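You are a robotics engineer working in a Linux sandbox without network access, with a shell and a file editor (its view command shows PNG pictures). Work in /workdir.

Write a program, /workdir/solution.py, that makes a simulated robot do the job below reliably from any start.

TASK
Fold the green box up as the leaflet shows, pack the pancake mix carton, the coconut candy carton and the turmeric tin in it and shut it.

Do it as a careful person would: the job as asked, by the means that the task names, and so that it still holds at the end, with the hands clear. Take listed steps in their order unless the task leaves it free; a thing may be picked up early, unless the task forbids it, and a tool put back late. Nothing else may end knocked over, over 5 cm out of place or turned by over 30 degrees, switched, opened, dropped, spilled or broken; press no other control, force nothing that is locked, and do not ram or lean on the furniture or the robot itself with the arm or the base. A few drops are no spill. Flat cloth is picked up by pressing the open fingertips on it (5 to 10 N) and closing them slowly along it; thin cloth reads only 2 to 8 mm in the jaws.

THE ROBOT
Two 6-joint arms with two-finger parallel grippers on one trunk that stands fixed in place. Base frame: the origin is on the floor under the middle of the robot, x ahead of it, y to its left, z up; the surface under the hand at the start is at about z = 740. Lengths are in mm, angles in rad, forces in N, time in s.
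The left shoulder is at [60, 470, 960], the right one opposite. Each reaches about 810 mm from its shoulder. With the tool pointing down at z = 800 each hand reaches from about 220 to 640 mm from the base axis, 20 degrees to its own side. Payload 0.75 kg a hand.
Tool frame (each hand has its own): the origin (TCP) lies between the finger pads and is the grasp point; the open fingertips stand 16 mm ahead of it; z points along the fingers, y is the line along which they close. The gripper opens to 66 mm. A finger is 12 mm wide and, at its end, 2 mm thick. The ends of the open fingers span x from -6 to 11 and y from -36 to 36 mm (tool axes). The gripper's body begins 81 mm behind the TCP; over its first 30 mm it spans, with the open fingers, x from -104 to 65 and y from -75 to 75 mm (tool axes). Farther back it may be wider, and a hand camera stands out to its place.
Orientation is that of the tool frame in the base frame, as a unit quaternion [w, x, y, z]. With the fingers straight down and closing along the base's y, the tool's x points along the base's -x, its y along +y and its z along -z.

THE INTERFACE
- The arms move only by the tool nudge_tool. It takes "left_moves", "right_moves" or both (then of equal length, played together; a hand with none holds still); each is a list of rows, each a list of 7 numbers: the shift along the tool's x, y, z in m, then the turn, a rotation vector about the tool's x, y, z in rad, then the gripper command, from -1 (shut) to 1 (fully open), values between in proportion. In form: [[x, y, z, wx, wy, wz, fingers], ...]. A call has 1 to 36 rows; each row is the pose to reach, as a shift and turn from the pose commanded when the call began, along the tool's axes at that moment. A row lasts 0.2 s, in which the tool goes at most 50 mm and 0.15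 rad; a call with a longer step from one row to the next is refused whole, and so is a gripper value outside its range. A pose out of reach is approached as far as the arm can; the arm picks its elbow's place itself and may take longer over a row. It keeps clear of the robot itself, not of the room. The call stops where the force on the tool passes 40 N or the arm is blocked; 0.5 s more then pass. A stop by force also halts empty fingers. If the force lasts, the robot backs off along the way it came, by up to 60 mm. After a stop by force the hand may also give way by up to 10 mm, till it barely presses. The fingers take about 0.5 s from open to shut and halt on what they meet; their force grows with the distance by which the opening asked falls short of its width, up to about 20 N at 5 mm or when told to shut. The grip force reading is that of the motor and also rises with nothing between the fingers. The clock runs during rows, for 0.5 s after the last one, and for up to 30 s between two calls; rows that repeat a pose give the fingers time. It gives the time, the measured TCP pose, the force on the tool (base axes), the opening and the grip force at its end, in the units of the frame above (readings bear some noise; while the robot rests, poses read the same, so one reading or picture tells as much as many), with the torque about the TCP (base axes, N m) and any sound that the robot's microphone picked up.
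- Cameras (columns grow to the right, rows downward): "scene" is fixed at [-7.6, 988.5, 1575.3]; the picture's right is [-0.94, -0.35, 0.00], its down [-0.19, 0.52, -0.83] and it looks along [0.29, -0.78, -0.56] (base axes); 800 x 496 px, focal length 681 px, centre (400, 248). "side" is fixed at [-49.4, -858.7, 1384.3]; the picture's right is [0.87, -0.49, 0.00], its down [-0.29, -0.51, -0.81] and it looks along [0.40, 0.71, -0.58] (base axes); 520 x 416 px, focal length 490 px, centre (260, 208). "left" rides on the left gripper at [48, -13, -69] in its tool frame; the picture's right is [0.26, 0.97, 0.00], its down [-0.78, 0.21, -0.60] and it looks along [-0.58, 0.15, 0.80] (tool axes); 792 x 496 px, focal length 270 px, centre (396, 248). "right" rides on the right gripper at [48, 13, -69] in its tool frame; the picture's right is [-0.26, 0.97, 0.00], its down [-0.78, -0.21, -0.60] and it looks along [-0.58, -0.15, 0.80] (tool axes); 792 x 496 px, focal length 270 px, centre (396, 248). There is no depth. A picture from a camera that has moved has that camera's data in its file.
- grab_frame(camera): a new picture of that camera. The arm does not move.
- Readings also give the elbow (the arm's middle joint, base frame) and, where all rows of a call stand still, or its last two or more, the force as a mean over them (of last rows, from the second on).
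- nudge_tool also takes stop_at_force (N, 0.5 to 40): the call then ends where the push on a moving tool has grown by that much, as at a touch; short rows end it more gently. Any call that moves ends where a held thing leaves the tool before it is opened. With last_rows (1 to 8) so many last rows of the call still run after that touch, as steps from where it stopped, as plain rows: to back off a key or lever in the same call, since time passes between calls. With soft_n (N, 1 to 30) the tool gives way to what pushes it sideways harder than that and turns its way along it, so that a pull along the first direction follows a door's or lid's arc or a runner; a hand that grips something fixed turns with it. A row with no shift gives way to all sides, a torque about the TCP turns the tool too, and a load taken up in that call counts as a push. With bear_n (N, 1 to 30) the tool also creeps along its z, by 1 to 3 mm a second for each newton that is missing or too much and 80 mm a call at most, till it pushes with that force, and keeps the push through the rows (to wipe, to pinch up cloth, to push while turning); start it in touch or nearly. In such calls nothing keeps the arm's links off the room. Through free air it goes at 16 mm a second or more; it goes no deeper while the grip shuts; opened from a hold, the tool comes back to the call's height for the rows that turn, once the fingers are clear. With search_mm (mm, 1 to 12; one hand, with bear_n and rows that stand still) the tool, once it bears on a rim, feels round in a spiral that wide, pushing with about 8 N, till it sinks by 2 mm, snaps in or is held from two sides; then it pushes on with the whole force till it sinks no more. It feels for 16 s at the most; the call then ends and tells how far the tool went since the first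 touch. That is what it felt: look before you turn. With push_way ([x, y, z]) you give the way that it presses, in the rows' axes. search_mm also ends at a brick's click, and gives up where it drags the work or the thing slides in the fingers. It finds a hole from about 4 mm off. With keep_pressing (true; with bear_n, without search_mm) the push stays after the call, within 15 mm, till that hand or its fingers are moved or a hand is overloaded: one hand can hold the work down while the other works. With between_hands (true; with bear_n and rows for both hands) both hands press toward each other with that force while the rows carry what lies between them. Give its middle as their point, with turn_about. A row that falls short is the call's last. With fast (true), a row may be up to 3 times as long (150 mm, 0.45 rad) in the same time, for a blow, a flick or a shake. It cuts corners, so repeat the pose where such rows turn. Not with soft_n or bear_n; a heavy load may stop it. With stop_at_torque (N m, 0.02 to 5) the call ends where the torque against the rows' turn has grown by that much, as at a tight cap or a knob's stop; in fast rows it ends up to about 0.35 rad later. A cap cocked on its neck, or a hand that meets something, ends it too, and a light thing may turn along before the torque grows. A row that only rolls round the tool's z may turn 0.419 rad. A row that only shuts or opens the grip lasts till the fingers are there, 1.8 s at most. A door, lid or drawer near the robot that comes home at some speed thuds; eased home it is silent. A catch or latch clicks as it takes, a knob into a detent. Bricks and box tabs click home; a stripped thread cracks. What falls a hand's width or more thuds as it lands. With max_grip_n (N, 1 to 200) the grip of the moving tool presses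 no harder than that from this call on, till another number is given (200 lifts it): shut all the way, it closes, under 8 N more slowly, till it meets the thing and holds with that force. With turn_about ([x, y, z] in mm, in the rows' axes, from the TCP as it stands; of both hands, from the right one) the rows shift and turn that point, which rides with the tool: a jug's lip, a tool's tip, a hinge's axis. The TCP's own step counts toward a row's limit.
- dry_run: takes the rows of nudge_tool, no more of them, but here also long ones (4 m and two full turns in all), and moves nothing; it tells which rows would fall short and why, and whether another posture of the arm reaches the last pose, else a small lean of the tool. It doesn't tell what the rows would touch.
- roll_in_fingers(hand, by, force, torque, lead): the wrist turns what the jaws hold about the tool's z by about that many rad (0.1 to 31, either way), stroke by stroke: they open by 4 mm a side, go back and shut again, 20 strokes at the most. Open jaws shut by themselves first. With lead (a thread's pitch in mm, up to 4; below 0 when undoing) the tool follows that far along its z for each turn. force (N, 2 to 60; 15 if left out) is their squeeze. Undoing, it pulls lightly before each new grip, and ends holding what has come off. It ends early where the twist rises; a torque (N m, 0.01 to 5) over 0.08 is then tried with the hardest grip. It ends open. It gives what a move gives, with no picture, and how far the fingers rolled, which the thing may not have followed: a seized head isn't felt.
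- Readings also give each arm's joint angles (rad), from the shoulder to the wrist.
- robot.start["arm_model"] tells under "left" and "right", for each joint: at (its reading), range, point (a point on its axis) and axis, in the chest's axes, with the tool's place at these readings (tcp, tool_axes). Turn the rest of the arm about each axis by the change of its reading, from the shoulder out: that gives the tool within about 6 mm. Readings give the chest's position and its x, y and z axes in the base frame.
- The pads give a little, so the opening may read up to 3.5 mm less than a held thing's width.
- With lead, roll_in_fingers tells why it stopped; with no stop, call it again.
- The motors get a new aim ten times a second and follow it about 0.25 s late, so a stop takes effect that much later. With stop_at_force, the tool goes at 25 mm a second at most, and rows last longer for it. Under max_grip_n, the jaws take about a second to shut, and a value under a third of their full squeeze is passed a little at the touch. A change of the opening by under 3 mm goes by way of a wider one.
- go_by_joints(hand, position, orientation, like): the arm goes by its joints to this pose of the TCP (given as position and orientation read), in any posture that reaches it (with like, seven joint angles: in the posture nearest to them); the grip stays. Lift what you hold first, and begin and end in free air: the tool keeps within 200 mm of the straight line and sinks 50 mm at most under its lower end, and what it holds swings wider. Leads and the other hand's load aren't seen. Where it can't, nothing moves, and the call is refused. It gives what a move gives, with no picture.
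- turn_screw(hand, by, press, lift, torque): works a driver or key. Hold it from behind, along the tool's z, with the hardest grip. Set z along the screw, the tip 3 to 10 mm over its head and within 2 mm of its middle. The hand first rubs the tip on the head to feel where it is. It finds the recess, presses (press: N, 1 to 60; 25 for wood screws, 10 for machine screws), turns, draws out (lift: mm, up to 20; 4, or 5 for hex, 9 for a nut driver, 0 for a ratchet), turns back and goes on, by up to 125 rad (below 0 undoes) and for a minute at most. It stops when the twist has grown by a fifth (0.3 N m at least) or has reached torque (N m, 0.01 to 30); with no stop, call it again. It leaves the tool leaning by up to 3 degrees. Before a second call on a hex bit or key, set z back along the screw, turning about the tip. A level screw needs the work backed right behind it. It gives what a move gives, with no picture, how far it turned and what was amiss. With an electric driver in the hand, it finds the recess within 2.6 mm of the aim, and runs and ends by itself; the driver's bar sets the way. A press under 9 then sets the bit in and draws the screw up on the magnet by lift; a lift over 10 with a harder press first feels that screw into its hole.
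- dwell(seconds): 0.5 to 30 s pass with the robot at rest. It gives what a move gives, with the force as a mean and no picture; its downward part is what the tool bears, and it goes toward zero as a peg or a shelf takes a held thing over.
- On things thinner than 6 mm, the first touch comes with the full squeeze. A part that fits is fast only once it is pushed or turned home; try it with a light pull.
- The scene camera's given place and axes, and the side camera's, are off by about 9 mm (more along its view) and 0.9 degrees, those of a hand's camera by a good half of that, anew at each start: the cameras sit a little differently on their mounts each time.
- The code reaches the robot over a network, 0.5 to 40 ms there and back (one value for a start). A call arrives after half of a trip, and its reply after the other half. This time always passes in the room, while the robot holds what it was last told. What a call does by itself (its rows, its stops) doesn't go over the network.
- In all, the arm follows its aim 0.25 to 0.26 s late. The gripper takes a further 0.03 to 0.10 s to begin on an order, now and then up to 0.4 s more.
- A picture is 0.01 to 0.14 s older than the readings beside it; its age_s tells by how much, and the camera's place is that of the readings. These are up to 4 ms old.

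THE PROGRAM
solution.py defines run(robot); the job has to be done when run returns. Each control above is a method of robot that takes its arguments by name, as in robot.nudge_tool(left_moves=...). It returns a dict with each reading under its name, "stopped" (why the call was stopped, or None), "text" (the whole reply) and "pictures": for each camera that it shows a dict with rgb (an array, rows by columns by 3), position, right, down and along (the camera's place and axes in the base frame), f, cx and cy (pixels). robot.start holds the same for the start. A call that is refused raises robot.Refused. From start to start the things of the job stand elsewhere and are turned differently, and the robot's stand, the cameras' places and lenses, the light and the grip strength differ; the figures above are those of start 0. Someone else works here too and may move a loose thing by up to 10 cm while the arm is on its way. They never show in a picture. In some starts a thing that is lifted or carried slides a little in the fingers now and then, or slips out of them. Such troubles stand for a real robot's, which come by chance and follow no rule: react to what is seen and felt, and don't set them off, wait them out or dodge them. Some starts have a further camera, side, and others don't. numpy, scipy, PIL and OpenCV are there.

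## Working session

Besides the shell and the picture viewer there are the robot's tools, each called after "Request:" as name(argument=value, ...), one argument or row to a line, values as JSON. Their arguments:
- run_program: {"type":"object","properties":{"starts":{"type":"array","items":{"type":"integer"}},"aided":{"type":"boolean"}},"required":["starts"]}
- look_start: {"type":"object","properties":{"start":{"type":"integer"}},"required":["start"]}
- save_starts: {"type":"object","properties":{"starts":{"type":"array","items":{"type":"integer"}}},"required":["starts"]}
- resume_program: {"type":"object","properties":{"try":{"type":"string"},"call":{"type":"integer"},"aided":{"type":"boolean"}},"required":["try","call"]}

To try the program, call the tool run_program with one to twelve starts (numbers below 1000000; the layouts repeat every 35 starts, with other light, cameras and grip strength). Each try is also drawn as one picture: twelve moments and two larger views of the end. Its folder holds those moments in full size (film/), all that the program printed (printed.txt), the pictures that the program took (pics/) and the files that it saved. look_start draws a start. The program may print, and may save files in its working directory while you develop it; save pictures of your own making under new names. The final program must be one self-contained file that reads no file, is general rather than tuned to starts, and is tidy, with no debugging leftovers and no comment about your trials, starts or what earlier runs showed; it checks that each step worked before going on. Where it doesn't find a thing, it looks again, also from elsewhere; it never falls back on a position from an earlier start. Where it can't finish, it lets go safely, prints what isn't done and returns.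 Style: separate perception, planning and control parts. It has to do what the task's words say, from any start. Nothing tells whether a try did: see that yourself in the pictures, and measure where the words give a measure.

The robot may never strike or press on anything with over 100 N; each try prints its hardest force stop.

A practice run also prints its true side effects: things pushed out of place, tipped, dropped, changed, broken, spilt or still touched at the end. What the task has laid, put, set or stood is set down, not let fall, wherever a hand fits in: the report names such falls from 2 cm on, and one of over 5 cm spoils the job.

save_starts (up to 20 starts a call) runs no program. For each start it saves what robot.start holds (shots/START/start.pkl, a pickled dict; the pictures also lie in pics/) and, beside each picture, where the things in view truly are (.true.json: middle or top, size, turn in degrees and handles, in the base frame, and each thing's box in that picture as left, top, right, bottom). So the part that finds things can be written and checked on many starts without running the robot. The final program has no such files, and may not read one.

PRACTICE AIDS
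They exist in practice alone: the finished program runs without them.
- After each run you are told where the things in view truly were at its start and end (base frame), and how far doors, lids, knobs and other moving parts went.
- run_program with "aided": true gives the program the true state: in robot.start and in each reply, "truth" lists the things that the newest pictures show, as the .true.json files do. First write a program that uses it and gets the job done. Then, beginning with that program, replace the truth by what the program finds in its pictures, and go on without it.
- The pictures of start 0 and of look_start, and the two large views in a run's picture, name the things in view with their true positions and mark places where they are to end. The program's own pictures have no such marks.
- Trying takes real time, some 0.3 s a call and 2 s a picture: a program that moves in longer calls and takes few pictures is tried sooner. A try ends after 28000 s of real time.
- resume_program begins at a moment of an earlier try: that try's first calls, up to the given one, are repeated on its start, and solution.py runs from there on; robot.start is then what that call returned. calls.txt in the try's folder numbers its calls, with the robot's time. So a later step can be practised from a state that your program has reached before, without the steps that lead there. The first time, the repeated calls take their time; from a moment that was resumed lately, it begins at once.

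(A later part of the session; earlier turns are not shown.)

```bash
cd /workdir && cat src/a_model.py src/d_control.py
```

```text
"""Fold a mailer box with two arms, pack three goods in it and shut it."""
import re
from itertools import product

import cv2
import numpy as np
from scipy.ndimage import map_coordinates
from scipy.optimize import least_squares
from scipy.spatial.distance import cdist
from scipy.spatial.transform import Rotation

# =====================================================================================
# MODELS: rigid motions, the arms and the card. Lengths in mm, angles in rad.
# =====================================================================================

HANDS = ("left", "right")
TABLE_Z = 740.0
X, Y, Z = np.eye(3)
rad = np.radians


class Failed(Exception):
    """A step did not work and could not be put right."""


class Stopped(Failed):
    """The robot ended a move early."""


def unit(v):
    v = np.asarray(v, float)
    return v / np.linalg.norm(v)


def turn(vector):
    """Rotation matrix of a rotation vector."""
    return cv2.Rodrigues(np.asarray(vector, float))[0]


def turn_vector(matrix):
    return Rotation.from_matrix(matrix).as_rotvec()


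def pose(position=(0, 0, 0), rotation=None):
    T = np.eye(4)
    T[:3, 3] = position
    if rotation is not None:
        T[:3, :3] = rotation
    return T


def inverse(T):
    return pose(-T[:3, :3].T @ T[:3, 3], T[:3, :3].T)


def apply(T, points):
    return np.asarray(points, float) @ T[:3, :3].T + T[:3, 3]


def about(point, vector):
    """The motion that turns by a rotation vector about a point."""
    R = turn(vector)
    return pose(np.asarray(point, float) - R @ point, R)


def on_table(x, y, yaw):
    return pose((x, y, TABLE_Z), turn(Z * yaw))


def yaw_of(T):
    return np.arctan2(T[1, 0], T[0, 0])


def wrap(angle):
    return (angle + np.pi) % (2 * np.pi) - np.pi


def blend(A, B, share):
    """The pose that lies this share of the way from A to B."""
    R = A[:3, :3] @ turn(share * turn_vector(A[:3, :3].T @ B[:3, :3]))
    return pose(A[:3, 3] + share * (B[:3, 3] - A[:3, 3]), R)


def apart(A, B):
    """Distance and angle between two poses."""
    cosine = (np.trace(A[:3, :3].T @ B[:3, :3]) - 1) / 2
    return np.linalg.norm(A[:3, 3] - B[:3, 3]), np.arccos(np.clip(cosine, -1, 1))


def other(hand):
    return "right" if hand == "left" else "left"


class Arm:
    """Kinematics of one arm. Its six joints leave out the reading that never changes."""

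    JOINTS = [0, 1, 3, 4, 5, 6]
    ELBOW, FOREARM, HAND = np.array([59.55, 0.0, 300.0]), 300.0, 199.8

    def __init__(self, hand, start):
        model = start["arm_model"][hand]
        self.side = 1.0 if hand == "left" else -1.0
        self.shoulder = np.array(model["point"][1]) + np.round(start["chest position"])
        self.limits = np.array(model["range"])[self.JOINTS]

    def links(self, q):
        """Elbow, wrist, the joints' axes and the tool's pose."""
        R, axes, turned = np.eye(3), [], []
        for angle, axis in zip(q, (-self.side * Z, Y, Y, -self.side * Z, Y, -self.side * Z)):
            axes.append(R @ axis)
            R = R @ turn(axis * angle)
            turned.append(R)
        elbow = self.shoulder + turned[1] @ self.ELBOW
        wrist = elbow + self.FOREARM * turned[2][:, 2]
        return elbow, wrist, np.array(axes), pose(wrist + self.HAND * R[:, 2], R)

    def tool(self, q):
        return self.links(q)[3]

    def joints(self, T, near=None):
        """Joint angles for a tool pose with the elbow up, or None where there are none."""
        d = T[:3, 3] - self.HAND * T[:3, 2] - self.shoulder
        upper, span = np.linalg.norm(self.ELBOW), np.linalg.norm(d)
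        if not 120.0 < span < upper + self.FOREARM - 0.5:
            return None
        offset = np.arctan2(self.ELBOW[0], self.ELBOW[2])
        bend = np.arccos((span**2 - upper**2 - self.FOREARM**2) / (2 * upper * self.FOREARM))
        rise = np.arctan2(self.FOREARM * np.sin(bend), upper + self.FOREARM * np.cos(bend))
        heading = np.arctan2(d[1], d[0])
        shoulder = np.arctan2(np.hypot(d[0], d[1]), d[2]) - rise - offset
        W = (turn(Z * heading) @ turn(Y * (shoulder + bend + offset))).T @ T[:3, :3]
        roll, pitch, spin = (np.arctan2(W[1, 2], W[0, 2]), np.arccos(np.clip(W[2, 2], -1, 1)),
                             np.arctan2(W[2, 1], -W[2, 0]))
        s = -self.side
        options = [np.array([s * heading, shoulder, bend + offset, s * wrap(roll + flip), sign * pitch,
                             s * wrap(spin + flip)]) for flip, sign in ((0, 1), (np.pi, -1))]
        q = options[0] if near is None else min(options, key=lambda o: abs(o[3] - near[3]))
        return q if np.all((q > self.limits[:, 0] + 0.01) & (q < self.limits[:, 1] - 0.01)) else None

    def levers(self, q, point):
        """How fast a point that rides on the tool moves with each joint, one row a joint."""
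        elbow, wrist, axes, _ = self.links(q)
        return np.cross(axes, point - np.array([self.shoulder, self.shoulder, elbow, wrist, wrist, wrist]))

    def weight_torques(self, q):
        """Roughly what the arm's own weight asks of each joint, in N m."""
        elbow, wrist, axes, T = self.links(q)
        masses = ((1, 0.3 * self.shoulder + 0.7 * elbow, 0.79), (3, 0.38 * elbow + 0.62 * wrist, 0.73),
                  (5, apply(T, (-10.0, 0.0, -117.0)), 0.72))
        pivots = (self.shoulder, self.shoulder, elbow, wrist, wrist, wrist)
        torques = np.zeros(6)
        for link, centre, mass in masses:
            for j in range(1, link + 1):
                arm = centre - pivots[j]
                torques[j] += 0.00981 * mass * (axes[j][1] * arm[0] - axes[j][0] * arm[1])
        return torques


class Calibration:
    """How a hand and its camera truly lie, given the arm's joint readings.

    The values are six joint offsets, six sags per N m of weight, and the camera's shift and turn
    on its mount.
    """

    SPREAD = np.r_[[0.03] * 6, 1e-5, 0.002, 0.004, 0.015, 0.015, 1e-5, [4.0] * 3, [0.008] * 3]

    def __init__(self, arm):
        self.arm = arm
        self.values = np.zeros(18)
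        right, along = unit((0.2567 * arm.side, 0.9665, 0.0)), unit((-0.5774, 0.1533 * arm.side, 0.8019))
        down = unit(np.cross(along, right))
        self.mount = pose((47.8, -12.6 * arm.side, -69.4), np.array([np.cross(down, along), down, along]).T)

    def error(self, q):
        return self.values[:6] + self.values[6:12] * self.arm.weight_torques(q)

    def tool(self, q):
        return self.arm.tool(q + self.error(q))

    def camera_in_tool(self):
        return pose(self.mount[:3, 3] + self.values[12:15], turn(self.values[15:]) @ self.mount[:3, :3])

    def joints(self, T, near=None):
        """The readings at which the tool truly has this pose."""
        q = self.arm.joints(T, near)
        return None if q is None else q - self.error(q)


# The blank lies flat in the box's frame: origin under the middle of its floor, y toward the lid.
CARD = 2.9
HALF_WIDTH, HALF_DEPTH, WALL = 91.5, 96.6, 53.0
EAR_HINGE, WING_HINGE = 93.3, 87.0
TOP_HINGE, INNER_HINGE, LID_HINGE, FLAP_HINGE = -149.5, -156.3, 149.6, 332.5


class Panel:
    """One stiff piece of the blank, with the crease that joins it to its parent."""

    def __init__(self, parent, pivot, outward, outline):
        self.parent = parent
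        self.pivot = np.array([*pivot, CARD / 2])
        self.outward = np.array([*outward, 0.0])
        self.axis = np.cross(self.outward, Z)
        corners = np.array(outline, float)
        following = np.roll(corners, -1, axis=0)
        if np.sum(corners[:, 0] * following[:, 1] - corners[:, 1] * following[:, 0]) < 0:
            corners = corners[::-1]
        self.corners = np.c_[corners, np.zeros(len(corners))]
        points, normals = [], []
        for a, b in zip(self.corners, np.roll(self.corners, -1, axis=0)):
            for step in np.arange(3.0, np.linalg.norm(b - a) - 2.9, 5.0):
                points.append(a + step * unit(b - a))
                normals.append(np.cross(unit(b - a), Z))
        self.edge_points, self.edge_normals = np.array(points), np.array(normals)


def make_panels():
    def both(half):
        return half + [(-x, y) for x, y in reversed(half)]

    panels = {
        "floor": Panel(None, (0, 0), (0, 1), both([(HALF_WIDTH, -HALF_DEPTH), (HALF_WIDTH, HALF_DEPTH)])),
        "front": Panel("floor", (0, -HALF_DEPTH), (0, -1), both([(91.5, -HALF_DEPTH), (91.5, TOP_HINGE)])),
        "top": Panel("front", (0, TOP_HINGE), (0, -1), both([(89.3, TOP_HINGE), (89.3, INNER_HINGE)])),
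        "inner": Panel("top", (0, INNER_HINGE), (0, -1), both(
            [(89.2, INNER_HINGE), (86.4, -207.3), (68, -207.3), (66, -210.3), (35, -210.3), (33, -207.3)])),
        "back": Panel("floor", (0, HALF_DEPTH), (0, 1), both([(89.5, HALF_DEPTH), (89.5, LID_HINGE)])),
        "lid": Panel("back", (0, LID_HINGE), (0, 1), both([(WING_HINGE, LID_HINGE), (WING_HINGE, FLAP_HINGE)])),
        "flap": Panel("lid", (0, FLAP_HINGE), (0, 1), both([(82.2, FLAP_HINGE), (70, 377)])),
    }
    for s, name in ((1, "near"), (-1, "far")):
        def mirrored(outline, sy=1):
            return [(s * x, sy * y) for x, y in outline]

        ear = [(94.0, EAR_HINGE), (143, EAR_HINGE), (143, 133.3), (133.6, 152.4), (94.0, 152.4)]
        panels[name + " side"] = Panel("floor", (s * HALF_WIDTH, 0), (s, 0), mirrored(
            [(HALF_WIDTH, -EAR_HINGE), (144.9, -EAR_HINGE), (144.9, EAR_HINGE), (HALF_WIDTH, EAR_HINGE)]))
        panels[name + " front ear"] = Panel(name + " side", (s * 118.7, -EAR_HINGE), (0, -1), mirrored(ear, -1))
        panels[name + " back ear"] = Panel(name + " side", (s * 118.7, EAR_HINGE), (0, 1), mirrored(ear))
        panels[name + " wing"] = Panel("lid", (s * WING_HINGE, 255.0), (s, 0), mirrored(
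            [(WING_HINGE, 153.3), (101, 162), (113.5, 175.7), (121.8, 188.5), (129, 202.5), (129, 308.7),
             (WING_HINGE, 325.8)]))
    return panels


PANELS = make_panels()


class Box:
    """Where the box lies and how far each crease is folded, from 0 when flat."""

    def __init__(self, place, angles=None):
        self.place = place
        self.angles = dict.fromkeys(PANELS, 0.0) | (angles or {})

    def folded(self, angles):
        return Box(self.place, self.angles | angles)

    def frames(self):
        """For each panel, the motion from the flat blank's frame to the room."""
        frames = {}
        for name, panel in PANELS.items():
            before = frames[panel.parent] if panel.parent else self.place
            frames[name] = before @ about(panel.pivot, panel.axis * self.angles[name])
        return frames

    @staticmethod
    def hangs_on(name, crease):
        while name and name != crease:
            name = PANELS[name].parent
        return name is not None



class Good:
    """A thing to pack: its size, its colour, and its place in the box, where its length lies along y."""

    def __init__(self, size, berth, round_=False):
        self.size, self.round = np.array(size, float), round_
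        self.berth = pose((*berth, CARD), turn(Z * np.pi / 2))
        if round_:
            around = np.linspace(0, 2 * np.pi, 24, endpoint=False)
            outline = np.c_[np.cos(around), np.sin(around)]
        else:
            outline = np.array([(1, 1), (-1, 1), (-1, -1), (1, -1)])
        self.foot = np.c_[outline * self.size[:2] / 2, np.zeros(len(outline))]


GOODS = {"pancake mix carton": Good((130, 55, 24), (35, 0)),
         "coconut candy carton": Good((100, 45, 20), (-39, -28)),
         "turmeric tin": Good((54, 54, 22), (-36, 58), True)}

# =====================================================================================
# CONTROL: the two hands
# =====================================================================================

class Hand:
    """One arm's state: what it was told, what it reads, and how far its joints trail."""

    STIFFNESS = np.array([230.0, 230.0, 230.0, 115.0, 115.0, 60.0]) * 1000

    def __init__(self, name, start):
        self.name = name
        self.arm = Arm(name, start)
        self.calibration = Calibration(self.arm)
        self.read(start)
        self.told = self.aim = self.q = np.array(start["arm_model"][name]["at"])[Arm.JOINTS]
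        self.way = np.zeros(6)
        self.strain = np.zeros(6)
        self.grip = 66.0
        self.trail = {1: np.array([-.003, -.009, -.007, -.005, -.002, -.005]),
                      -1: np.array([.003, .0048, .003, .005, .007, .005])}

    def read(self, reply):
        q = np.array(reply[self.name + "_joint angles"])[Arm.JOINTS]
        tcp = self.arm.tool(q)[:3, 3]
        J = self.arm.levers(q, tcp)
        self.q = q + J @ np.linalg.solve(J.T @ J + 1e5 * np.eye(3), reply[self.name + "_position"] - tcp)
        self.force = np.array(reply[self.name + "_wrist_force"])
        self.moment = np.array(reply[self.name + "_moment"])
        self.width = reply[self.name + "_grip_width"]

    @property
    def pose(self):
        """Where the tool truly is."""
        return self.calibration.tool(self.q)

    @property
    def goal(self):
        """Where the tool was last sent."""
        return self.calibration.tool(self.aim)

    def restart_from(self, way):
        """Let the next path begin at a way point, so that the joints take up their friction as from there."""
        self.aim = self.calibration.joints(way.T, self.aim)

    def strain_for(self, q, way):
        """How far beyond their places the joints have to be told, to exert a way point's force."""
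        return self.arm.levers(q, apply(self.arm.tool(q), way.at)) @ way.push / self.STIFFNESS

    def trail_scale(self, q, way):
        """A shoulder that lifts trails in proportion to the weight that it bears."""
        scale = np.ones(6)
        if way[1] < 0:
            scale[1] = max(self.arm.weight_torques(q)[1], 2.0)
        return scale

    def expected_trail(self, q, way):
        return np.where(way > 0, self.trail[1], np.where(way < 0, self.trail[-1], 0)) * self.trail_scale(q, way)

    def learn_trail(self, joints):
        """Take in how far the given joints trail after a move through free air."""
        seen = (self.q - self.told) / self.trail_scale(self.q, self.way)
        for j in np.flatnonzero(joints):
            self.trail[self.way[j]][j] += 0.35 * (seen[j] - self.trail[self.way[j]][j])


class Hands:
    """Moves the hands along paths of true poses, making up for the joints' friction."""

    def __init__(self, robot):
        self.robot = robot
        self.hand = {name: Hand(name, robot.start) for name in HANDS}
        self.heard = ""
        self.carrying = False

    def __getitem__(self, name):
        return self.hand[name]

    def look(self, camera):
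        picture = self.robot.grab_frame(camera=camera)["pictures"][camera]
        if camera in HANDS:
            return View(picture, self[camera].calibration, self[camera].q)
        return View(picture)

    def move(self, paths, step=25.0, free=True, **options):
        """Play paths (hand: list of poses or way points) together, way point by way point."""
        paths = {h: [w if isinstance(w, Way) else Way(w) for w in path] for h, path in paths.items()}
        count = max(len(path) for path in paths.values())
        now = {h: (self[h].goal, self[h].aim, self[h].grip, self[h].strain) for h in paths}
        rows = {h: [] for h in paths}
        for k in range(count):
            targets = {h: path[min(k, len(path) - 1)] for h, path in paths.items()}
            gaps = np.array([apart(now[h][0], targets[h].T) for h in paths])
            pieces = int(max(gaps[:, 0].max() / step, gaps[:, 1].max() / min(0.1, step / 120))) + 1
            for h, way in targets.items():
                start, q, grip_was, strain_was = now[h]
                grip = grip_was if way.grip is None else way.grip
                for share in np.arange(1, pieces + 1) / pieces:
                    q = self[h].calibration.joints(blend(start, way.T, share), q)
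                    if q is None:
                        raise Failed(f"the {h} hand cannot reach {np.round(way.T[:3, 3])}")
                    strain = strain_was + (self[h].strain_for(q, way) - strain_was) * share
                    rows[h].append((q, grip_was + (grip - grip_was) * share, strain))
                now[h] = (way.T, q, grip, strain)
        return self.play(rows, free, **options)

    def balls(self, name):
        return arm_balls(self[name].arm, self[name].q, self[name].grip)

    def go(self, name, way, obstacles):
        """Go to a way point through free air, around some balls and the other arm."""
        hand = self[name]
        way = way if isinstance(way, Way) else Way(way)
        grip = hand.grip if way.grip is None else way.grip
        q = hand.calibration.joints(way.T)
        if q is None:
            raise Failed(f"the {name} hand cannot reach {np.round(way.T[:3, 3])}")
        path, least = plan_route(hand.arm, hand.aim, q, max(grip, hand.grip),
                                 np.vstack([obstacles, self.balls(other(name))]))
        if least < 4:
            raise Failed(f"the {name} hand has no free way to {np.round(way.T[:3, 3])}")
        return self.play({name: [(q, grip, np.zeros(6)) for q in path]})

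    def set_grip(self, name, widths, force):
        """Move the fingers alone, one opening a row, with no more than some force."""
        return self.send({name: [(self[name].told, width) for width in widths]}, max_grip_n=force)

    def play(self, rows, free=True, slew=1.0, **options):
        """Send rows of joint angles, openings and strains, each joint told ahead by what it will trail."""
        orders, travel = {}, {}
        for h, path in rows.items():
            hand = self[h]
            orders[h], travel[h], loose, mark = [], np.zeros(6), hand.told - hand.strain, hand.aim.copy()
            lead = loose - hand.aim
            for q, grip, strain in path:
                change = q - mark
                moves = np.abs(change) > np.where(change * hand.way > 0, 0.0, 0.0015)
                way = np.where(moves, np.sign(change), hand.way)
                travel[h] = np.where(way == hand.way, travel[h], 0) + np.abs(change) * moves
                loose = np.where(moves, q - hand.expected_trail(q, way), loose)
                mark, hand.way = np.where(moves, q, mark), way
                lead = lead + np.clip(loose - q - lead, -slew, slew)
                orders[h].append((q + lead + strain, grip))
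            hand.aim, hand.strain = path[-1][0], path[-1][2]
        reply = self.send(orders, **options)
        if free and not reply["stopped"]:
            for h in rows:
                if not self[h].strain.any():
                    self[h].learn_trail((travel[h] > 0.03) & (self[h].way != 0))
        return reply

    def send(self, orders, **options):
        """Turn orders into the robot's rows, in as many calls as it takes."""
        names = list(orders)
        last = {h: self[h].told for h in names}
        steps = []
        for k in range(len(orders[names[0]])):
            gaps = np.array([apart(self[h].arm.tool(last[h]), self[h].arm.tool(orders[h][k][0])) for h in names])
            pieces = int(max(gaps[:, 0].max() / 46, gaps[:, 1].max() / 0.135)) + 1
            for i in range(1, pieces + 1):
                steps.append({h: (last[h] + (orders[h][k][0] - last[h]) * i / pieces, orders[h][k][1]) for h in names})
            last = {h: orders[h][k][0] for h in names}
        while steps:
            batch, moves = steps[:36], {}
            for h in batch[0]:
                back = inverse(self[h].arm.tool(self[h].told))
                shifts = [(back @ self[h].arm.tool(s[h][0]), s[h][1]) for s in batch]
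                moves[h + "_moves"] = [[*map(float, D[:3, 3] / 1000), *map(float, turn_vector(D[:3, :3])),
                                        float(np.clip(grip / 33 - 1, -1, 1))] for D, grip in shifts]
                self[h].told, self[h].grip = batch[-1][h]
            reply = self.robot.nudge_tool(**moves, **options)
            self.take(reply)
            why = reply["stopped"] or ("a pose was out of reach" if "out of reach" in reply["text"] else "")
            if why:
                print("stopped:", why, [self[h].force for h in HANDS])  # DEBUG
                holding = {h: (self[h].told, self[h].grip) for h in HANDS}
                for hand in self.hand.values():
                    hand.told = hand.q
                if "held thing left" in why and not self.carrying:
                    done = int(re.search(r"row (\d+)", why)[1]) if "row" in why else len(batch)
                    rest = [holding | step for step in steps[min(done, len(steps) - 1):]]
                    return self.send({h: [step[h] for step in rest] for h in HANDS}, **options)
                for hand in self.hand.values():
                    hand.aim, hand.way, hand.strain = hand.q, np.zeros(6), np.zeros(6)
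                raise Stopped(why)
            steps = steps[36:]
        return reply

    def dwell(self, seconds):
        self.take(self.robot.dwell(seconds=seconds))

    def take(self, reply):
        self.reply = reply
        for hand in self.hand.values():
            hand.read(reply)
        for line in reply["text"].split("\n"):
            if "sound" in line or "click" in line or "heard" in line:
                self.heard += line + "\n"
                print("HEARD", line)  # DEBUG

    def settle(self, *names, within=0.8):
        """Take out what is left between goal and reading, in free air."""
        for _ in range(3):
            orders = {}
            for h in names:
                hand = self[h]
                distance, angle = apart(hand.pose, hand.goal)
                if distance > within or angle > 0.015:
                    miss = hand.aim - hand.q
                    moves = np.abs(miss) > np.array([.001, .001, .0015, .004, .003, .008])
                    way = np.where(moves, np.sign(miss), hand.way)
                    told = np.where(way == hand.way, hand.told + miss * moves,
                                    hand.aim - 0.9 * hand.expected_trail(hand.aim, way))
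                    hand.way = way
                    orders[h] = [(told, hand.grip)]
            if not orders:
                return
            self.send(orders)
```

```bash
cd /workdir && cat src/c_planning.py
```

```text
# =====================================================================================
# PLANNING
# =====================================================================================

OPEN, AJAR = 66.0, 24.0
SCOOP, OVER_TILT, FINGER_TAPER, UNDER = -11.0, -8.0, 26.6, 5.0
EAR_GRIPPED = -12.0
LID_LIFTED, LID_HELD = 75.0, 150.0
PLATFORM_X, PLATFORM_Z = 173.0, 837.0
ROW_TURNS = np.array([0.07, 0.07, 0.08, 0.12, 0.12, 0.13])


class Way:
    """A way point: the tool's true pose, the opening, and the force that a point of the tool exerts."""

    def __init__(self, T, grip=None, push=(0, 0, 0), at=(5, 0, 16)):
        self.T, self.grip, self.push, self.at = T, grip, np.array(push, float), np.array(at, float)

    def shifted(self, shift, push=(0, 0, 0)):
        return Way(pose(shift) @ self.T, self.grip, push, self.at)


class Stance:
    """A hand that works in the plane across a crease, with its fingers closing in that plane.

    Places are given outward from the crease and upward. A tilt turns the hand in the sense of the
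    fold; the lean along the crease and the side that the camera is on stay fixed.
    """

    INNER, MIDDLE, OUTER = -1, 0, 1

    def __init__(self, box, name, along, lean, flip, scoop=SCOOP):
        panel = PANELS[name]
        axes = np.array([panel.outward, -panel.axis, Z]).T
        self.frame = box.frames()[panel.parent] @ pose(panel.pivot - along * panel.axis, axes)
        self.name, self.along, self.lean, self.flip, self.scoop = name, along, lean, flip, scoop
        rim = np.vstack([PANELS[n].edge_points for n in family(name)]) - panel.pivot
        self.length = (rim @ panel.outward)[np.abs(rim @ panel.axis + along) < 4].max()
        self.rotation = turn(X * rad(lean)) @ np.array([flip * Y, flip * X, -Z]).T
        self.corner = 5.75 - 4.75 * np.sign(np.round(self.rotation[2, 0], 2))

    def on(self, box):
        """The same stance where the box now lies."""
        return Stance(box, self.name, self.along, self.lean, self.flip, self.scoop)

    def edge(self, degrees):
        """Where the underside of the panel's free edge is."""
        return polar(self.length, degrees, CARD / 2)

    def tip(self, finger, width):
        return np.array([self.corner, self.flip * finger * width / 2, 16.0])

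    def way(self, finger, out, up, tilt, width=OPEN, push=(0, 0)):
        R, tip = turn(-Y * rad(tilt)) @ self.rotation, self.tip(finger, width)
        return Way(self.frame @ pose((out, 0, up) - R @ tip, R), width, self.frame[:3, [0, 2]] @ push, tip)

    def place(self, T, finger, width=OPEN):
        """Where a fingertip is, outward and upward, for a tool pose."""
        return apply(inverse(self.frame) @ T, self.tip(finger, width))[[0, 2]]

    def across(self, force):
        return force @ self.frame[:3, [0, 2]]


def polar(radius, degrees, under=0.0):
    """A point of a panel folded by so many degrees, this far under its middle plane."""
    a = rad(degrees)
    return np.array([radius * np.cos(a) + under * np.sin(a), radius * np.sin(a) - under * np.cos(a)])


FINGER_BALLS = np.array([(5.5, 2, 11, 5), (5, 5, 0, 9), (4, 9, -15, 14), (-6, 13, -32, 15), (12, 13, -32, 15),
                         (-12, 14, -54, 17), (17, 14, -54, 17)], float)
BODY_BALLS = np.array([(0, y, -89, 24) for y in (-55, -27, 0, 27, 55)] + [
    (48, -13, -80, 20), (48, 13, -80, 20), (-80, 0, -105, 31), (-45, 0, -118, 27),
    (0, 0, -125, 42), (0, 0, -165, 40), (0, 0, -200, 44)], float)
TIP_BALLS = 6
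BODY_CORNERS = np.array([*product((-20, 20), (-75, -38, 0, 38, 75), (-75, -103)), *product((60,), (-25, 25), (-70, -90)),
                         *product((-104, -60), (-22, 22), (-81, -130)), *product((-40, 40), (-40, 40), (-165, -220))], float)


def hand_balls(T, width):
    """Balls (x, y, z, radius) that cover a hand, from the fingertips back."""
    fingers = np.stack([(FINGER_BALLS + (0, width / 2, 0, 0)) * (1, s, 1, 1) for s in (1, -1)], axis=1)
    balls = np.vstack([fingers.reshape(-1, 4), BODY_BALLS])
    return np.c_[apply(T, balls[:, :3]), balls[:, 3]]


def arm_balls(arm, q, width):
    elbow, wrist, _, T = arm.links(q)
    forearm = wrist + np.linspace(0.15, 1, 6)[:, None] * (elbow - wrist)
    return np.vstack([hand_balls(T, width), np.c_[forearm, np.full(6, 42.0)]])


def card_balls(box, names):
    """Small balls that cover some panels."""
    frames, points = box.frames(), [np.zeros((0, 3))]
    for name in names:
        rim = PANELS[name].edge_points[::2]
        points += [apply(frames[name], rim + share * (rim.mean(axis=0) - rim) + Z * CARD / 2) for share in (0, 0.5)]
    points = np.vstack(points)
    return np.c_[points, np.full(len(points), 2.0)]


def gap(a, b):
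    """The least distance between two sets of balls."""
    if not len(a) or not len(b):
        return np.inf
    return (cdist(a[:, :3], b[:, :3]) - a[:, 3:] - b[:, 3]).min()


def room_gap(T):
    """The least distance of a hand, beyond its fingers, from the table and the robot's platform."""
    corners = apply(T, BODY_CORNERS)
    outside = np.hypot(np.maximum(corners[:, 0] - PLATFORM_X, 0), np.maximum(corners[:, 2] - PLATFORM_Z, 0))
    tip = apply(T, (0, 0, 16))
    return min(corners[:, 2].min() - TABLE_Z - 8, 3 * outside.min() - 12, max(tip[0] - PLATFORM_X - 35, tip[2] - PLATFORM_Z))


def sweep(arm, ways):
    """How awkward some way points are for an arm, and the balls that it sweeps; None if out of reach."""
    cost, q, balls = 0.0, None, []
    for way in ways:
        q, before = arm.joints(way.T, q), q
        if q is None or before is not None and np.abs(q - before).max() > 2:
            return None
        span = np.linalg.norm(arm.links(q)[1] - arm.shoulder)
        margin = np.minimum(q - arm.limits[:, 0], arm.limits[:, 1] - q).min()
        cost = max(cost, (max(span - 555, 0) / 18) ** 2 + max(0.4 - q[4], 0) * 12 + max(0.3 - margin, 0) * 12)
        balls.append(arm_balls(arm, q, OPEN if way.grip is None else way.grip))
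    return cost + 2 * tightness(min(room_gap(way.T) for way in ways), 14), np.array(balls)


def tightness(distance, wanted):
    return (max(wanted - distance, 0) / 6) ** 2


def rank(arm, options, avoid=(), count=1):
    """The options (cost, way points, anything) that suit the arm best and keep clear, with cost and swept balls.

    avoid lists balls, the distance wanted from them and whether the fingertips may touch them.
    """
    best = []
    for cost, ways, option in sorted(options, key=lambda o: o[0]):
        limit = best[-1][0] if len(best) == count else 40.0
        if cost >= limit:
            break
        swept = sweep(arm, ways)
        if swept and cost + swept[0] < limit:
            cost, balls = cost + swept[0], swept[1]
            for obstacle, wanted, touching in avoid:
                if cost < limit:
                    cost += tightness(gap(balls[:, TIP_BALLS * touching:].reshape(-1, 4), obstacle), wanted)
            if cost < limit:
                best = sorted(best + [(cost, option, balls.reshape(-1, 4))], key=lambda o: o[0])[:count]
    return best


def best_of(plans, what):
    """Of plans (cost, ...), the cheapest, without its cost."""
    if not plans:
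        raise Failed(f"no arm posture was found for {what}")
    plan = min(plans, key=lambda p: p[0])
    print("  plan", what, round(plan[0], 1))  # DEBUG
    return plan[1:]


def plan_route(arm, start, end, width, obstacles):
    """Joint angles that lead from start to end around some balls, and the least distance on the way."""
    def distance(q):
        balls = arm_balls(arm, q, width)
        return min(gap(balls, obstacles), room_gap(arm.tool(q)) + 10, (balls[:, 2] - balls[:, 3]).min() - TABLE_Z - 12)

    def aside(q, rise, back):
        T = arm.tool(q)
        return arm.joints(pose(rise * Z + back * unit((arm.shoulder - T[:3, 3]) * (1, 1, 0))) @ T, q)

    wanted = min(28.0, distance(start) - 1, distance(end) - 1)
    best = (-np.inf, None)
    for rise, back in sorted(product((0, 45, 90, 150, 220), (0, 50, 110, 190)), key=sum):
        corners = [start, aside(start, rise, back), aside(end, rise, back), end]
        corners = [q for q in corners if q is not None]
        path = [a + (b - a) * share for a, b in zip(corners, corners[1:]) if np.abs(b - a).max() > 1e-4
                for share in np.linspace(0, 1, int(np.abs((b - a) / ROW_TURNS).max()) + 2)[1:]] or [end]
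        least = min(map(distance, path))
        if least >= wanted:
            return path, np.inf
        best = max(best, (least, path), key=lambda b: b[0])
    return best[::-1]


def leaning(arm, point, tilt, heading=0.0, spin=0.0):
    """A tool orientation that leans toward the arm's shoulder, or by heading degrees beside it."""
    toward = turn(Z * rad(heading)) @ unit((arm.shoulder - point) * (1, 1, 0))
    upright = np.array([toward, np.cross(-Z, toward), -Z]).T
    return turn(np.cross(Z, toward) * rad(tilt)) @ upright @ turn(Z * rad(spin))


def fingertips(point, R, width=0.0):
    """The way point that sets the lowest corner of the fingertips on a point."""
    corners = np.array([(x, y, 16.0) for x in (1.0, 5.75, 10.5) for y in (-width / 2 - 1, 0, width / 2 + 1)])
    heights = corners @ R[2]
    tip = corners[heights < heights.min() + 0.3].mean(axis=0)
    return Way(pose(point - R @ tip, R), width, at=tip)


def pin_options(arm, spots, shift=(0, 0, 0)):
    """Ways in which the shut fingertips may press on one of the spots (cost, point), and drag it by a shift."""
    options = []
    for (cost, point), tilt, heading, spin in product(spots, (10, 20, 30, 40, 48), (-50, -25, 0, 25, 50), (0, 90, -90)):
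        way = fingertips(point, leaning(arm, point, tilt, heading, spin))
        ways = [way, way.shifted(shift)] if np.any(shift) else [way]
        options.append((cost + (tilt / 30) ** 2 + abs(heading) / 60 + abs(spin) / 200, ways, way))
    return options


def family(name):
    return [n for n in PANELS if Box.hangs_on(n, name)]


def standing_balls(box, without=()):
    """Balls on the panels that do not lie flat."""
    return card_balls(box, [n for n, T in box.frames().items() if T[2, 2] < 0.985 and n not in without])


def holding_way(stance, angle, up, inward=0.0):
    """The outer finger, told to shut, bears on the edge of a panel at some degrees, with its tip so high."""
    way = stance.way(stance.OUTER, stance.edge(angle)[0] + 5 - inward, up, SCOOP, push=polar(-2, angle))
    return Way(way.T, 0.0, way.push, way.at)


def wedge_way(stance, angle, push=0.0):
    """The shut fingers bear a panel at some degrees: its edge on their sloping side, or its face on their tips."""
    slope = 90 - FINGER_TAPER + stance.scoop
    if angle < slope:
        edge = stance.edge(angle)
        below = min(np.interp(angle, (slope - 20, slope), (20, 12)), (edge[1] - UNDER) / np.sin(rad(slope)))
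        tip = edge - polar(below, slope) + (1.5, 0)
    else:
        tip = polar(stance.length - np.interp(angle, (slope, 110), (12, 10)), angle, CARD / 2 + 1)
    tilt = np.interp(angle, (slope, 130), (stance.scoop, OVER_TILT))
    return stance.way(stance.INNER, *tip, tilt, 0.0, polar(push, 90 + max(angle, 35)))


def wedged_angle(stance):
    """The fold at which a panel's edge lies well up the fingers' slope while their tips are near the table."""
    return np.degrees(np.arcsin((UNDER + 19) / stance.length))


def flat_lid(box):
    return box.folded({"back": 0.0, "lid": 0.0})


def plan_fold(arms, box, name, final, obstacles):
    """Which hand folds a panel over, its stance, and how the other holds the panel's parent down."""
    level = flat_lid(box) if Box.hangs_on(name, "lid") else box
    standing, raised = standing_balls(level, family(name)), card_balls(box, family("lid"))
    moving = np.vstack([card_balls(level.folded({name: rad(a)}), family(name)) for a in np.linspace(45, final, 4)])
    plans = []
    for worker in HANDS:
        options = []
        for along, lean, flip, scoop in product((-40, 0, 40), range(-40, 41, 10), (1, -1), (7, -4, -14, -28)):
            stance = Stance(level, name, along, lean, flip, scoop)
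            ways = [stance.way(stance.INNER, stance.length + 7, UNDER, scoop, 0.0)]
            ways += [wedge_way(stance, a) for a in (wedged_angle(stance), 90, final)]
            options.append(((lean / 20) ** 2 + abs(along) / 150 + (scoop + 28) / 20, ways, stance))
        for cost, stance, swept in rank(arms[worker], options, [(standing, 8, 0), (raised, 5, 1), (obstacles, 15, 0)], 8):
            spots = [((v / 12) ** 2 + (out + 70) ** 2 / 700, apply(stance.frame, (out, v, CARD / 2)))
                     for out in (-75, -90, -105, -120) for v in (-15, 0, 15)]
            avoid = [(swept, 16, 0), (moving, 10, 0), (standing, 10, 0), (obstacles, 15, 0)]
            for more, pin, _ in rank(arms[other(worker)], pin_options(arms[other(worker)], spots), avoid):
                plans.append((cost + more, worker, stance, pin))
    return best_of(plans, "the " + name)


def plan_pin(arm, box, spots, avoid):
    """How a hand best presses on one of some spots of the flat blank, the first of them for choice."""
    spots = [(k / 2, apply(box.place, (x, y, CARD))) for k, (x, y) in enumerate(spots)]
    return best_of(rank(arm, pin_options(arm, spots), avoid), "holding the box")[0]


def plan_precrease(arms, box, name, obstacles):
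    """The right hand's stance at the far end of the blank, to fold it up about the back wall's or the lid's crease."""
    options = [(abs(lean) / 15 + abs(along) / 40, [holding_way(stance, a, stance.edge(a)[1]) for a in (0, 40)], stance)
               for along, lean, flip in product((0, -40, 40), range(-30, 31, 10), (1, -1))
               for stance in [Stance(box, name, along, lean, flip)]]
    return best_of(rank(arms["right"], options, [(obstacles, 8, 0)]), "lifting the lid")


def ear_ways(box, name, lean, flip, angles, width=0.0):
    """The fingers hold an ear from above, leaning toward its crease, while it stands at some angles.

    The wrist cannot roll all the way with it, so they stand askew of an ear that points far outward.
    """
    panel, ways = PANELS[name], []
    upward = np.sign(panel.pivot[0]) * X
    along = -np.cos(rad(lean)) * upward + np.sin(rad(lean)) * panel.outward
    R = np.array([np.cross(flip * Z, along), flip * Z, along]).T
    grasp = panel.pivot + 45 * panel.outward + 4 * upward
    for a in angles:
        side = np.interp(a, (angles[0], angles[0] + 40), (min(box.angles[panel.parent], rad(93)), rad(90)))
        frame = box.folded({name: rad(a), panel.parent: side}).frames()[name]
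        askew = turn(panel.axis * rad(max(EAR_GRIPPED - a, 0))) @ R
        ways.append(Way(frame @ pose(grasp - askew @ (5.75, 0, 16), askew), width))
    return ways


def plan_ears(arms, box, end, obstacles):
    """For the two ears at one end: the hand that folds them, its hold on each, and the other hand's on the floor."""
    worker, toward = ("left", 1) if end == "front" else ("right", -1)
    holds, swept = {}, []
    for name in (f"{side} {end} ear" for side in ("near", "far")):
        angles = np.linspace(np.degrees(box.angles[name]), 160, 8)
        options = [(abs(lean - 6) / 10, ear_ways(box, name, lean, flip, angles), (lean, flip))
                   for lean, flip in product((-6, 0, 6, 12, 18), (1, -1))]
        holds[name], balls = best_of(rank(arms[worker], options, [(obstacles, 15, 0)]), "the " + name)
        swept.append(balls)
    spots = [((y / 70) ** 2, apply(box.place, (0, toward * y, CARD))) for y in (20, 45, 70, 120)]
    avoid = [(np.vstack(swept), 25, 0), (standing_balls(box), 10, 0), (obstacles, 15, 0)]
    pin = best_of(rank(arms[other(worker)], pin_options(arms[other(worker)], spots), avoid), "holding the box")[0]
    return worker, holds, pin


def wall_point(front, curl, radius):
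    """A point on the inner wall's outer face, with the front wall and the two creases above it at some degrees."""
    return (polar(-TOP_HINGE - HALF_DEPTH, front) + polar(TOP_HINGE - INNER_HINGE, front + min(0.85 * curl, 90))
            + polar(radius, front + curl, CARD / 2))


def rolling_ways(stance, front, curl):
    """From under the inner wall's edge, one fingertip rolls it over while the other brings the front wall up."""
    edge = wall_point(front, curl, 51)
    low = max(edge[1] - 19, 5)
    ways = [stance.way(stance.INNER, edge[0] + out, low, -45, 0.0) for out in (10, (low - edge[1]) / 3)]
    for a, b, width in ((10, 62, 10), (25, 75, 36), (42, 85, 44), (60, 90, 44)):
        if a > front + 5:
            ways.append(stance.way(stance.INNER, *wall_point(a, b, 31), -45, width))
    for a, b, radius in ((78, 98, 36), (90, 110, 30), (90, 135, 27), (90, 160, 24), (90, 180, 22)):
        inner, outer = wall_point(a, b, 31), polar(radius, a, CARD / 2)
        span = outer - inner
        ways.append(stance.way(stance.INNER, *inner, np.degrees(np.arctan2(span[1], span[0])), np.linalg.norm(span)))
    return ways


def plan_front(arms, box, obstacles):
    """The left hand's stance at the front wall, and the right hand's hold on the floor."""
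    standing, options = standing_balls(box, family("front")), []
    for lean, flip in product(range(-30, 31, 10), (1, -1)):
        stance = Stance(box, "front", 0, lean, flip)
        ways = [stance.way(stance.OUTER, 118, 0, SCOOP)] + rolling_ways(stance, 0, 40)
        options.append((abs(lean) / 15, ways, stance))
    stance, swept = best_of(rank(arms["left"], options, [(standing, 5, 0), (obstacles, 15, 0)]), "the front wall")
    spots = [((y / 70) ** 2, apply(box.place, (0, y, CARD))) for y in (0, 20, 45, 70)]
    avoid = [(swept, 20, 0), (standing, 10, 0), (obstacles, 15, 0)]
    return stance, best_of(rank(arms["right"], pin_options(arms["right"], spots), avoid), "holding the box")[0]


def good_balls(name, place):
    good = GOODS[name]
    grid = [(x, y, good.size[2] / 2) for x in np.linspace(-1, 1, 6) * (good.size[0] / 2 - 10)
            for y in np.linspace(-1, 1, 3) * (good.size[1] / 2 - 10)]
    return np.c_[apply(place, grid), np.full(len(grid), 14.0)]


def grasp_in_good(name, spin, lean):
    """The tool's pose in a good's frame: across its width, leaning along its length."""
    R = turn(Z * rad(spin)) @ turn(Y * rad(lean)) @ np.diag([-1.0, 1, -1])
    return pose(Z * (4 + 5 * abs(np.sin(rad(lean)))) - R @ (5.75, 0, 16), R)


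def plan_carry(arms, name, place, box, obstacles):
    """The hand that packs a good, its hold on it, and the good's pose in the box."""
    good, plans = GOODS[name], []
    walls = standing_balls(box)
    for hand in HANDS:
        options = []
        for spin, lean, half in product(range(0, 360, 15 if good.round else 180), (0, 12, -12, 24, -24, 35, -35), (0, 180)):
            hold = grasp_in_good(name, spin, lean)
            berth = box.place @ good.berth @ pose(rotation=turn(Z * rad(half - spin)))
            ways = [Way(pose(Z * up) @ T @ hold, OPEN) for T, up in ((place, 0), (place, 60))]
            ends = [Way(pose(Z * up) @ berth @ hold, good.size[1] + 6) for up in (65, 0)]
            between = [Way(blend(ways[1].T, ends[0].T, share), good.size[1]) for share in (0.33, 0.67)]
            cost = (lean / 20) ** 2 + apart(ways[1].T, ends[0].T)[1] / 3
            options.append((cost, ways + between + ends, (hand, hold, berth)))
        plans += [(cost, *option) for cost, option, _ in rank(arms[hand], options, [(obstacles, 8, 0), (walls, 0, 0)])]
    return best_of(plans, "packing the " + name)


def wall_hold(box, depth, width, across=False):
    """The upright left hand at the middle of the double front wall, with its fingertips so far below the top."""
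    R = np.array([-Y, -X, -Z] if across else [X, -Y, -Z]).T
    return Way(box.place @ pose((0, -93.2 + 2.5 * across, WALL + CARD - depth) - R @ (5.75, 0, 16), R), width)


def lid_point(angle, radius, under=CARD / 2):
    """A point on the lid's outer face, with the back wall and then the lid folded by so many degrees in all."""
    return polar(WALL, min(angle, 90)) + polar(radius, angle, under)


def flap_point(angle, flap, radius, under=CARD / 2):
    return lid_point(angle, FLAP_HINGE - LID_HINGE, 0) + polar(radius, angle + flap, under)


def spanning(stance, inner, outer, push=(0, 0)):
    """The way point that sets the two fingertips on two points."""
    span = outer - inner
    return stance.way(stance.INNER, *inner, np.degrees(np.arctan2(span[1], span[0])), np.linalg.norm(span), push)


def lifting_ways(stance, flap, angles, width=0.0):
    """The fingers hold the flap and carry the lid up through some angles."""
    return [stance.way(stance.MIDDLE, *(flap_point(a, flap - a / 5, 24, 0) - polar(a / 30, a)),
                       a + flap - a / 5 - 90, width) for a in angles]


def pushing_ways(stance, angles):
    """The shut fingers push the lid over from behind: first at its corner, then farther in."""
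    ways = []
    for a in angles:
        tip = lid_point(a, np.interp(a, (72, 115), (158, 125)), 3.5)
        if a < 72:
            tip = lid_point(a, FLAP_HINGE - LID_HINGE, 3.5) - polar(25, 72)
        ways.append(stance.way(stance.INNER, *tip, -45, 0.0, polar(2, a + 90)))
    return ways


def bracing_ways(stance):
    """One fingertip slides down the lid toward its hinge, and the other gets behind the back wall."""
    ways = [stance.way(stance.INNER, *lid_point(LID_HELD, s), -40, width, polar(300 / s, LID_HELD + 90))
            for s, width in ((100, 30.0), (70, OPEN), (52, OPEN))]
    return ways


def tucking_ways(stance):
    """One fingertip holds the lid down while the other folds the flap in and leads it behind the front wall."""
    return [spanning(stance, flap_point(a, flap, radius), lid_point(a, 160), (push, 0)) for a, flap, radius, push in (
        (135, 50, 33, 0), (150, 55, 33, 0), (158, 62, 33, 0), (159, 85, 33, 3), (159, 108, 33, 7),
        (166, 108, 32, 7), (171, 106, 22, 7))]


def plan_lid(arms, box, obstacles):
    """The right hand's stances for lifting and for pushing the lid, and the left hand's hold on the box meanwhile."""
    flap, stances, swept = np.degrees(box.angles["flap"]), [], []
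    for path in (lambda s: lifting_ways(s, flap, (0, 40, LID_LIFTED)),
                 lambda s: pushing_ways(s, (25, 60, 90, 125, LID_HELD)) + bracing_ways(s)):
        options = [(abs(lean) / 20, path(stance), stance) for lean, flip in product(range(-30, 31, 10), (1, -1))
                   for stance in [Stance(box, "back", 0, lean, flip)]]
        stance, balls = best_of(rank(arms["right"], options, [(obstacles, 15, 0)]), "raising the lid")
        stances.append(stance)
    lid = np.vstack([card_balls(box.folded({"back": rad(90), "lid": rad(a)}), family("lid")) for a in (0, 20, 40)])
    avoid = [(lid, 20, 0), (standing_balls(box, family("back")), 5, 0), (obstacles, 15, 0)]
    return *stances, plan_carton_pin(arms, box, avoid)


def plan_carton_pin(arms, box, avoid):
    """How the left hand holds the packed box down by the carton in it."""
    carton = GOODS["pancake mix carton"]
    spots = [((x / 50) ** 2, apply(box.place @ carton.berth, (x, 0, carton.size[2]))) for x in (-45, -25, 0)]
    return best_of(rank(arms["left"], pin_options(arms["left"], spots), avoid), "holding the box")[0]


def plan_tuck(arms, box, obstacles):
    options = [(abs(lean) / 15, tucking_ways(stance), stance) for lean, flip in product(range(-30, 31, 10), (1, -1))
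               for stance in [Stance(box, "back", 0, lean, flip)]]
    return best_of(rank(arms["left"], options, [(obstacles, 15, 0)]), "tucking the flap in")[0]
```

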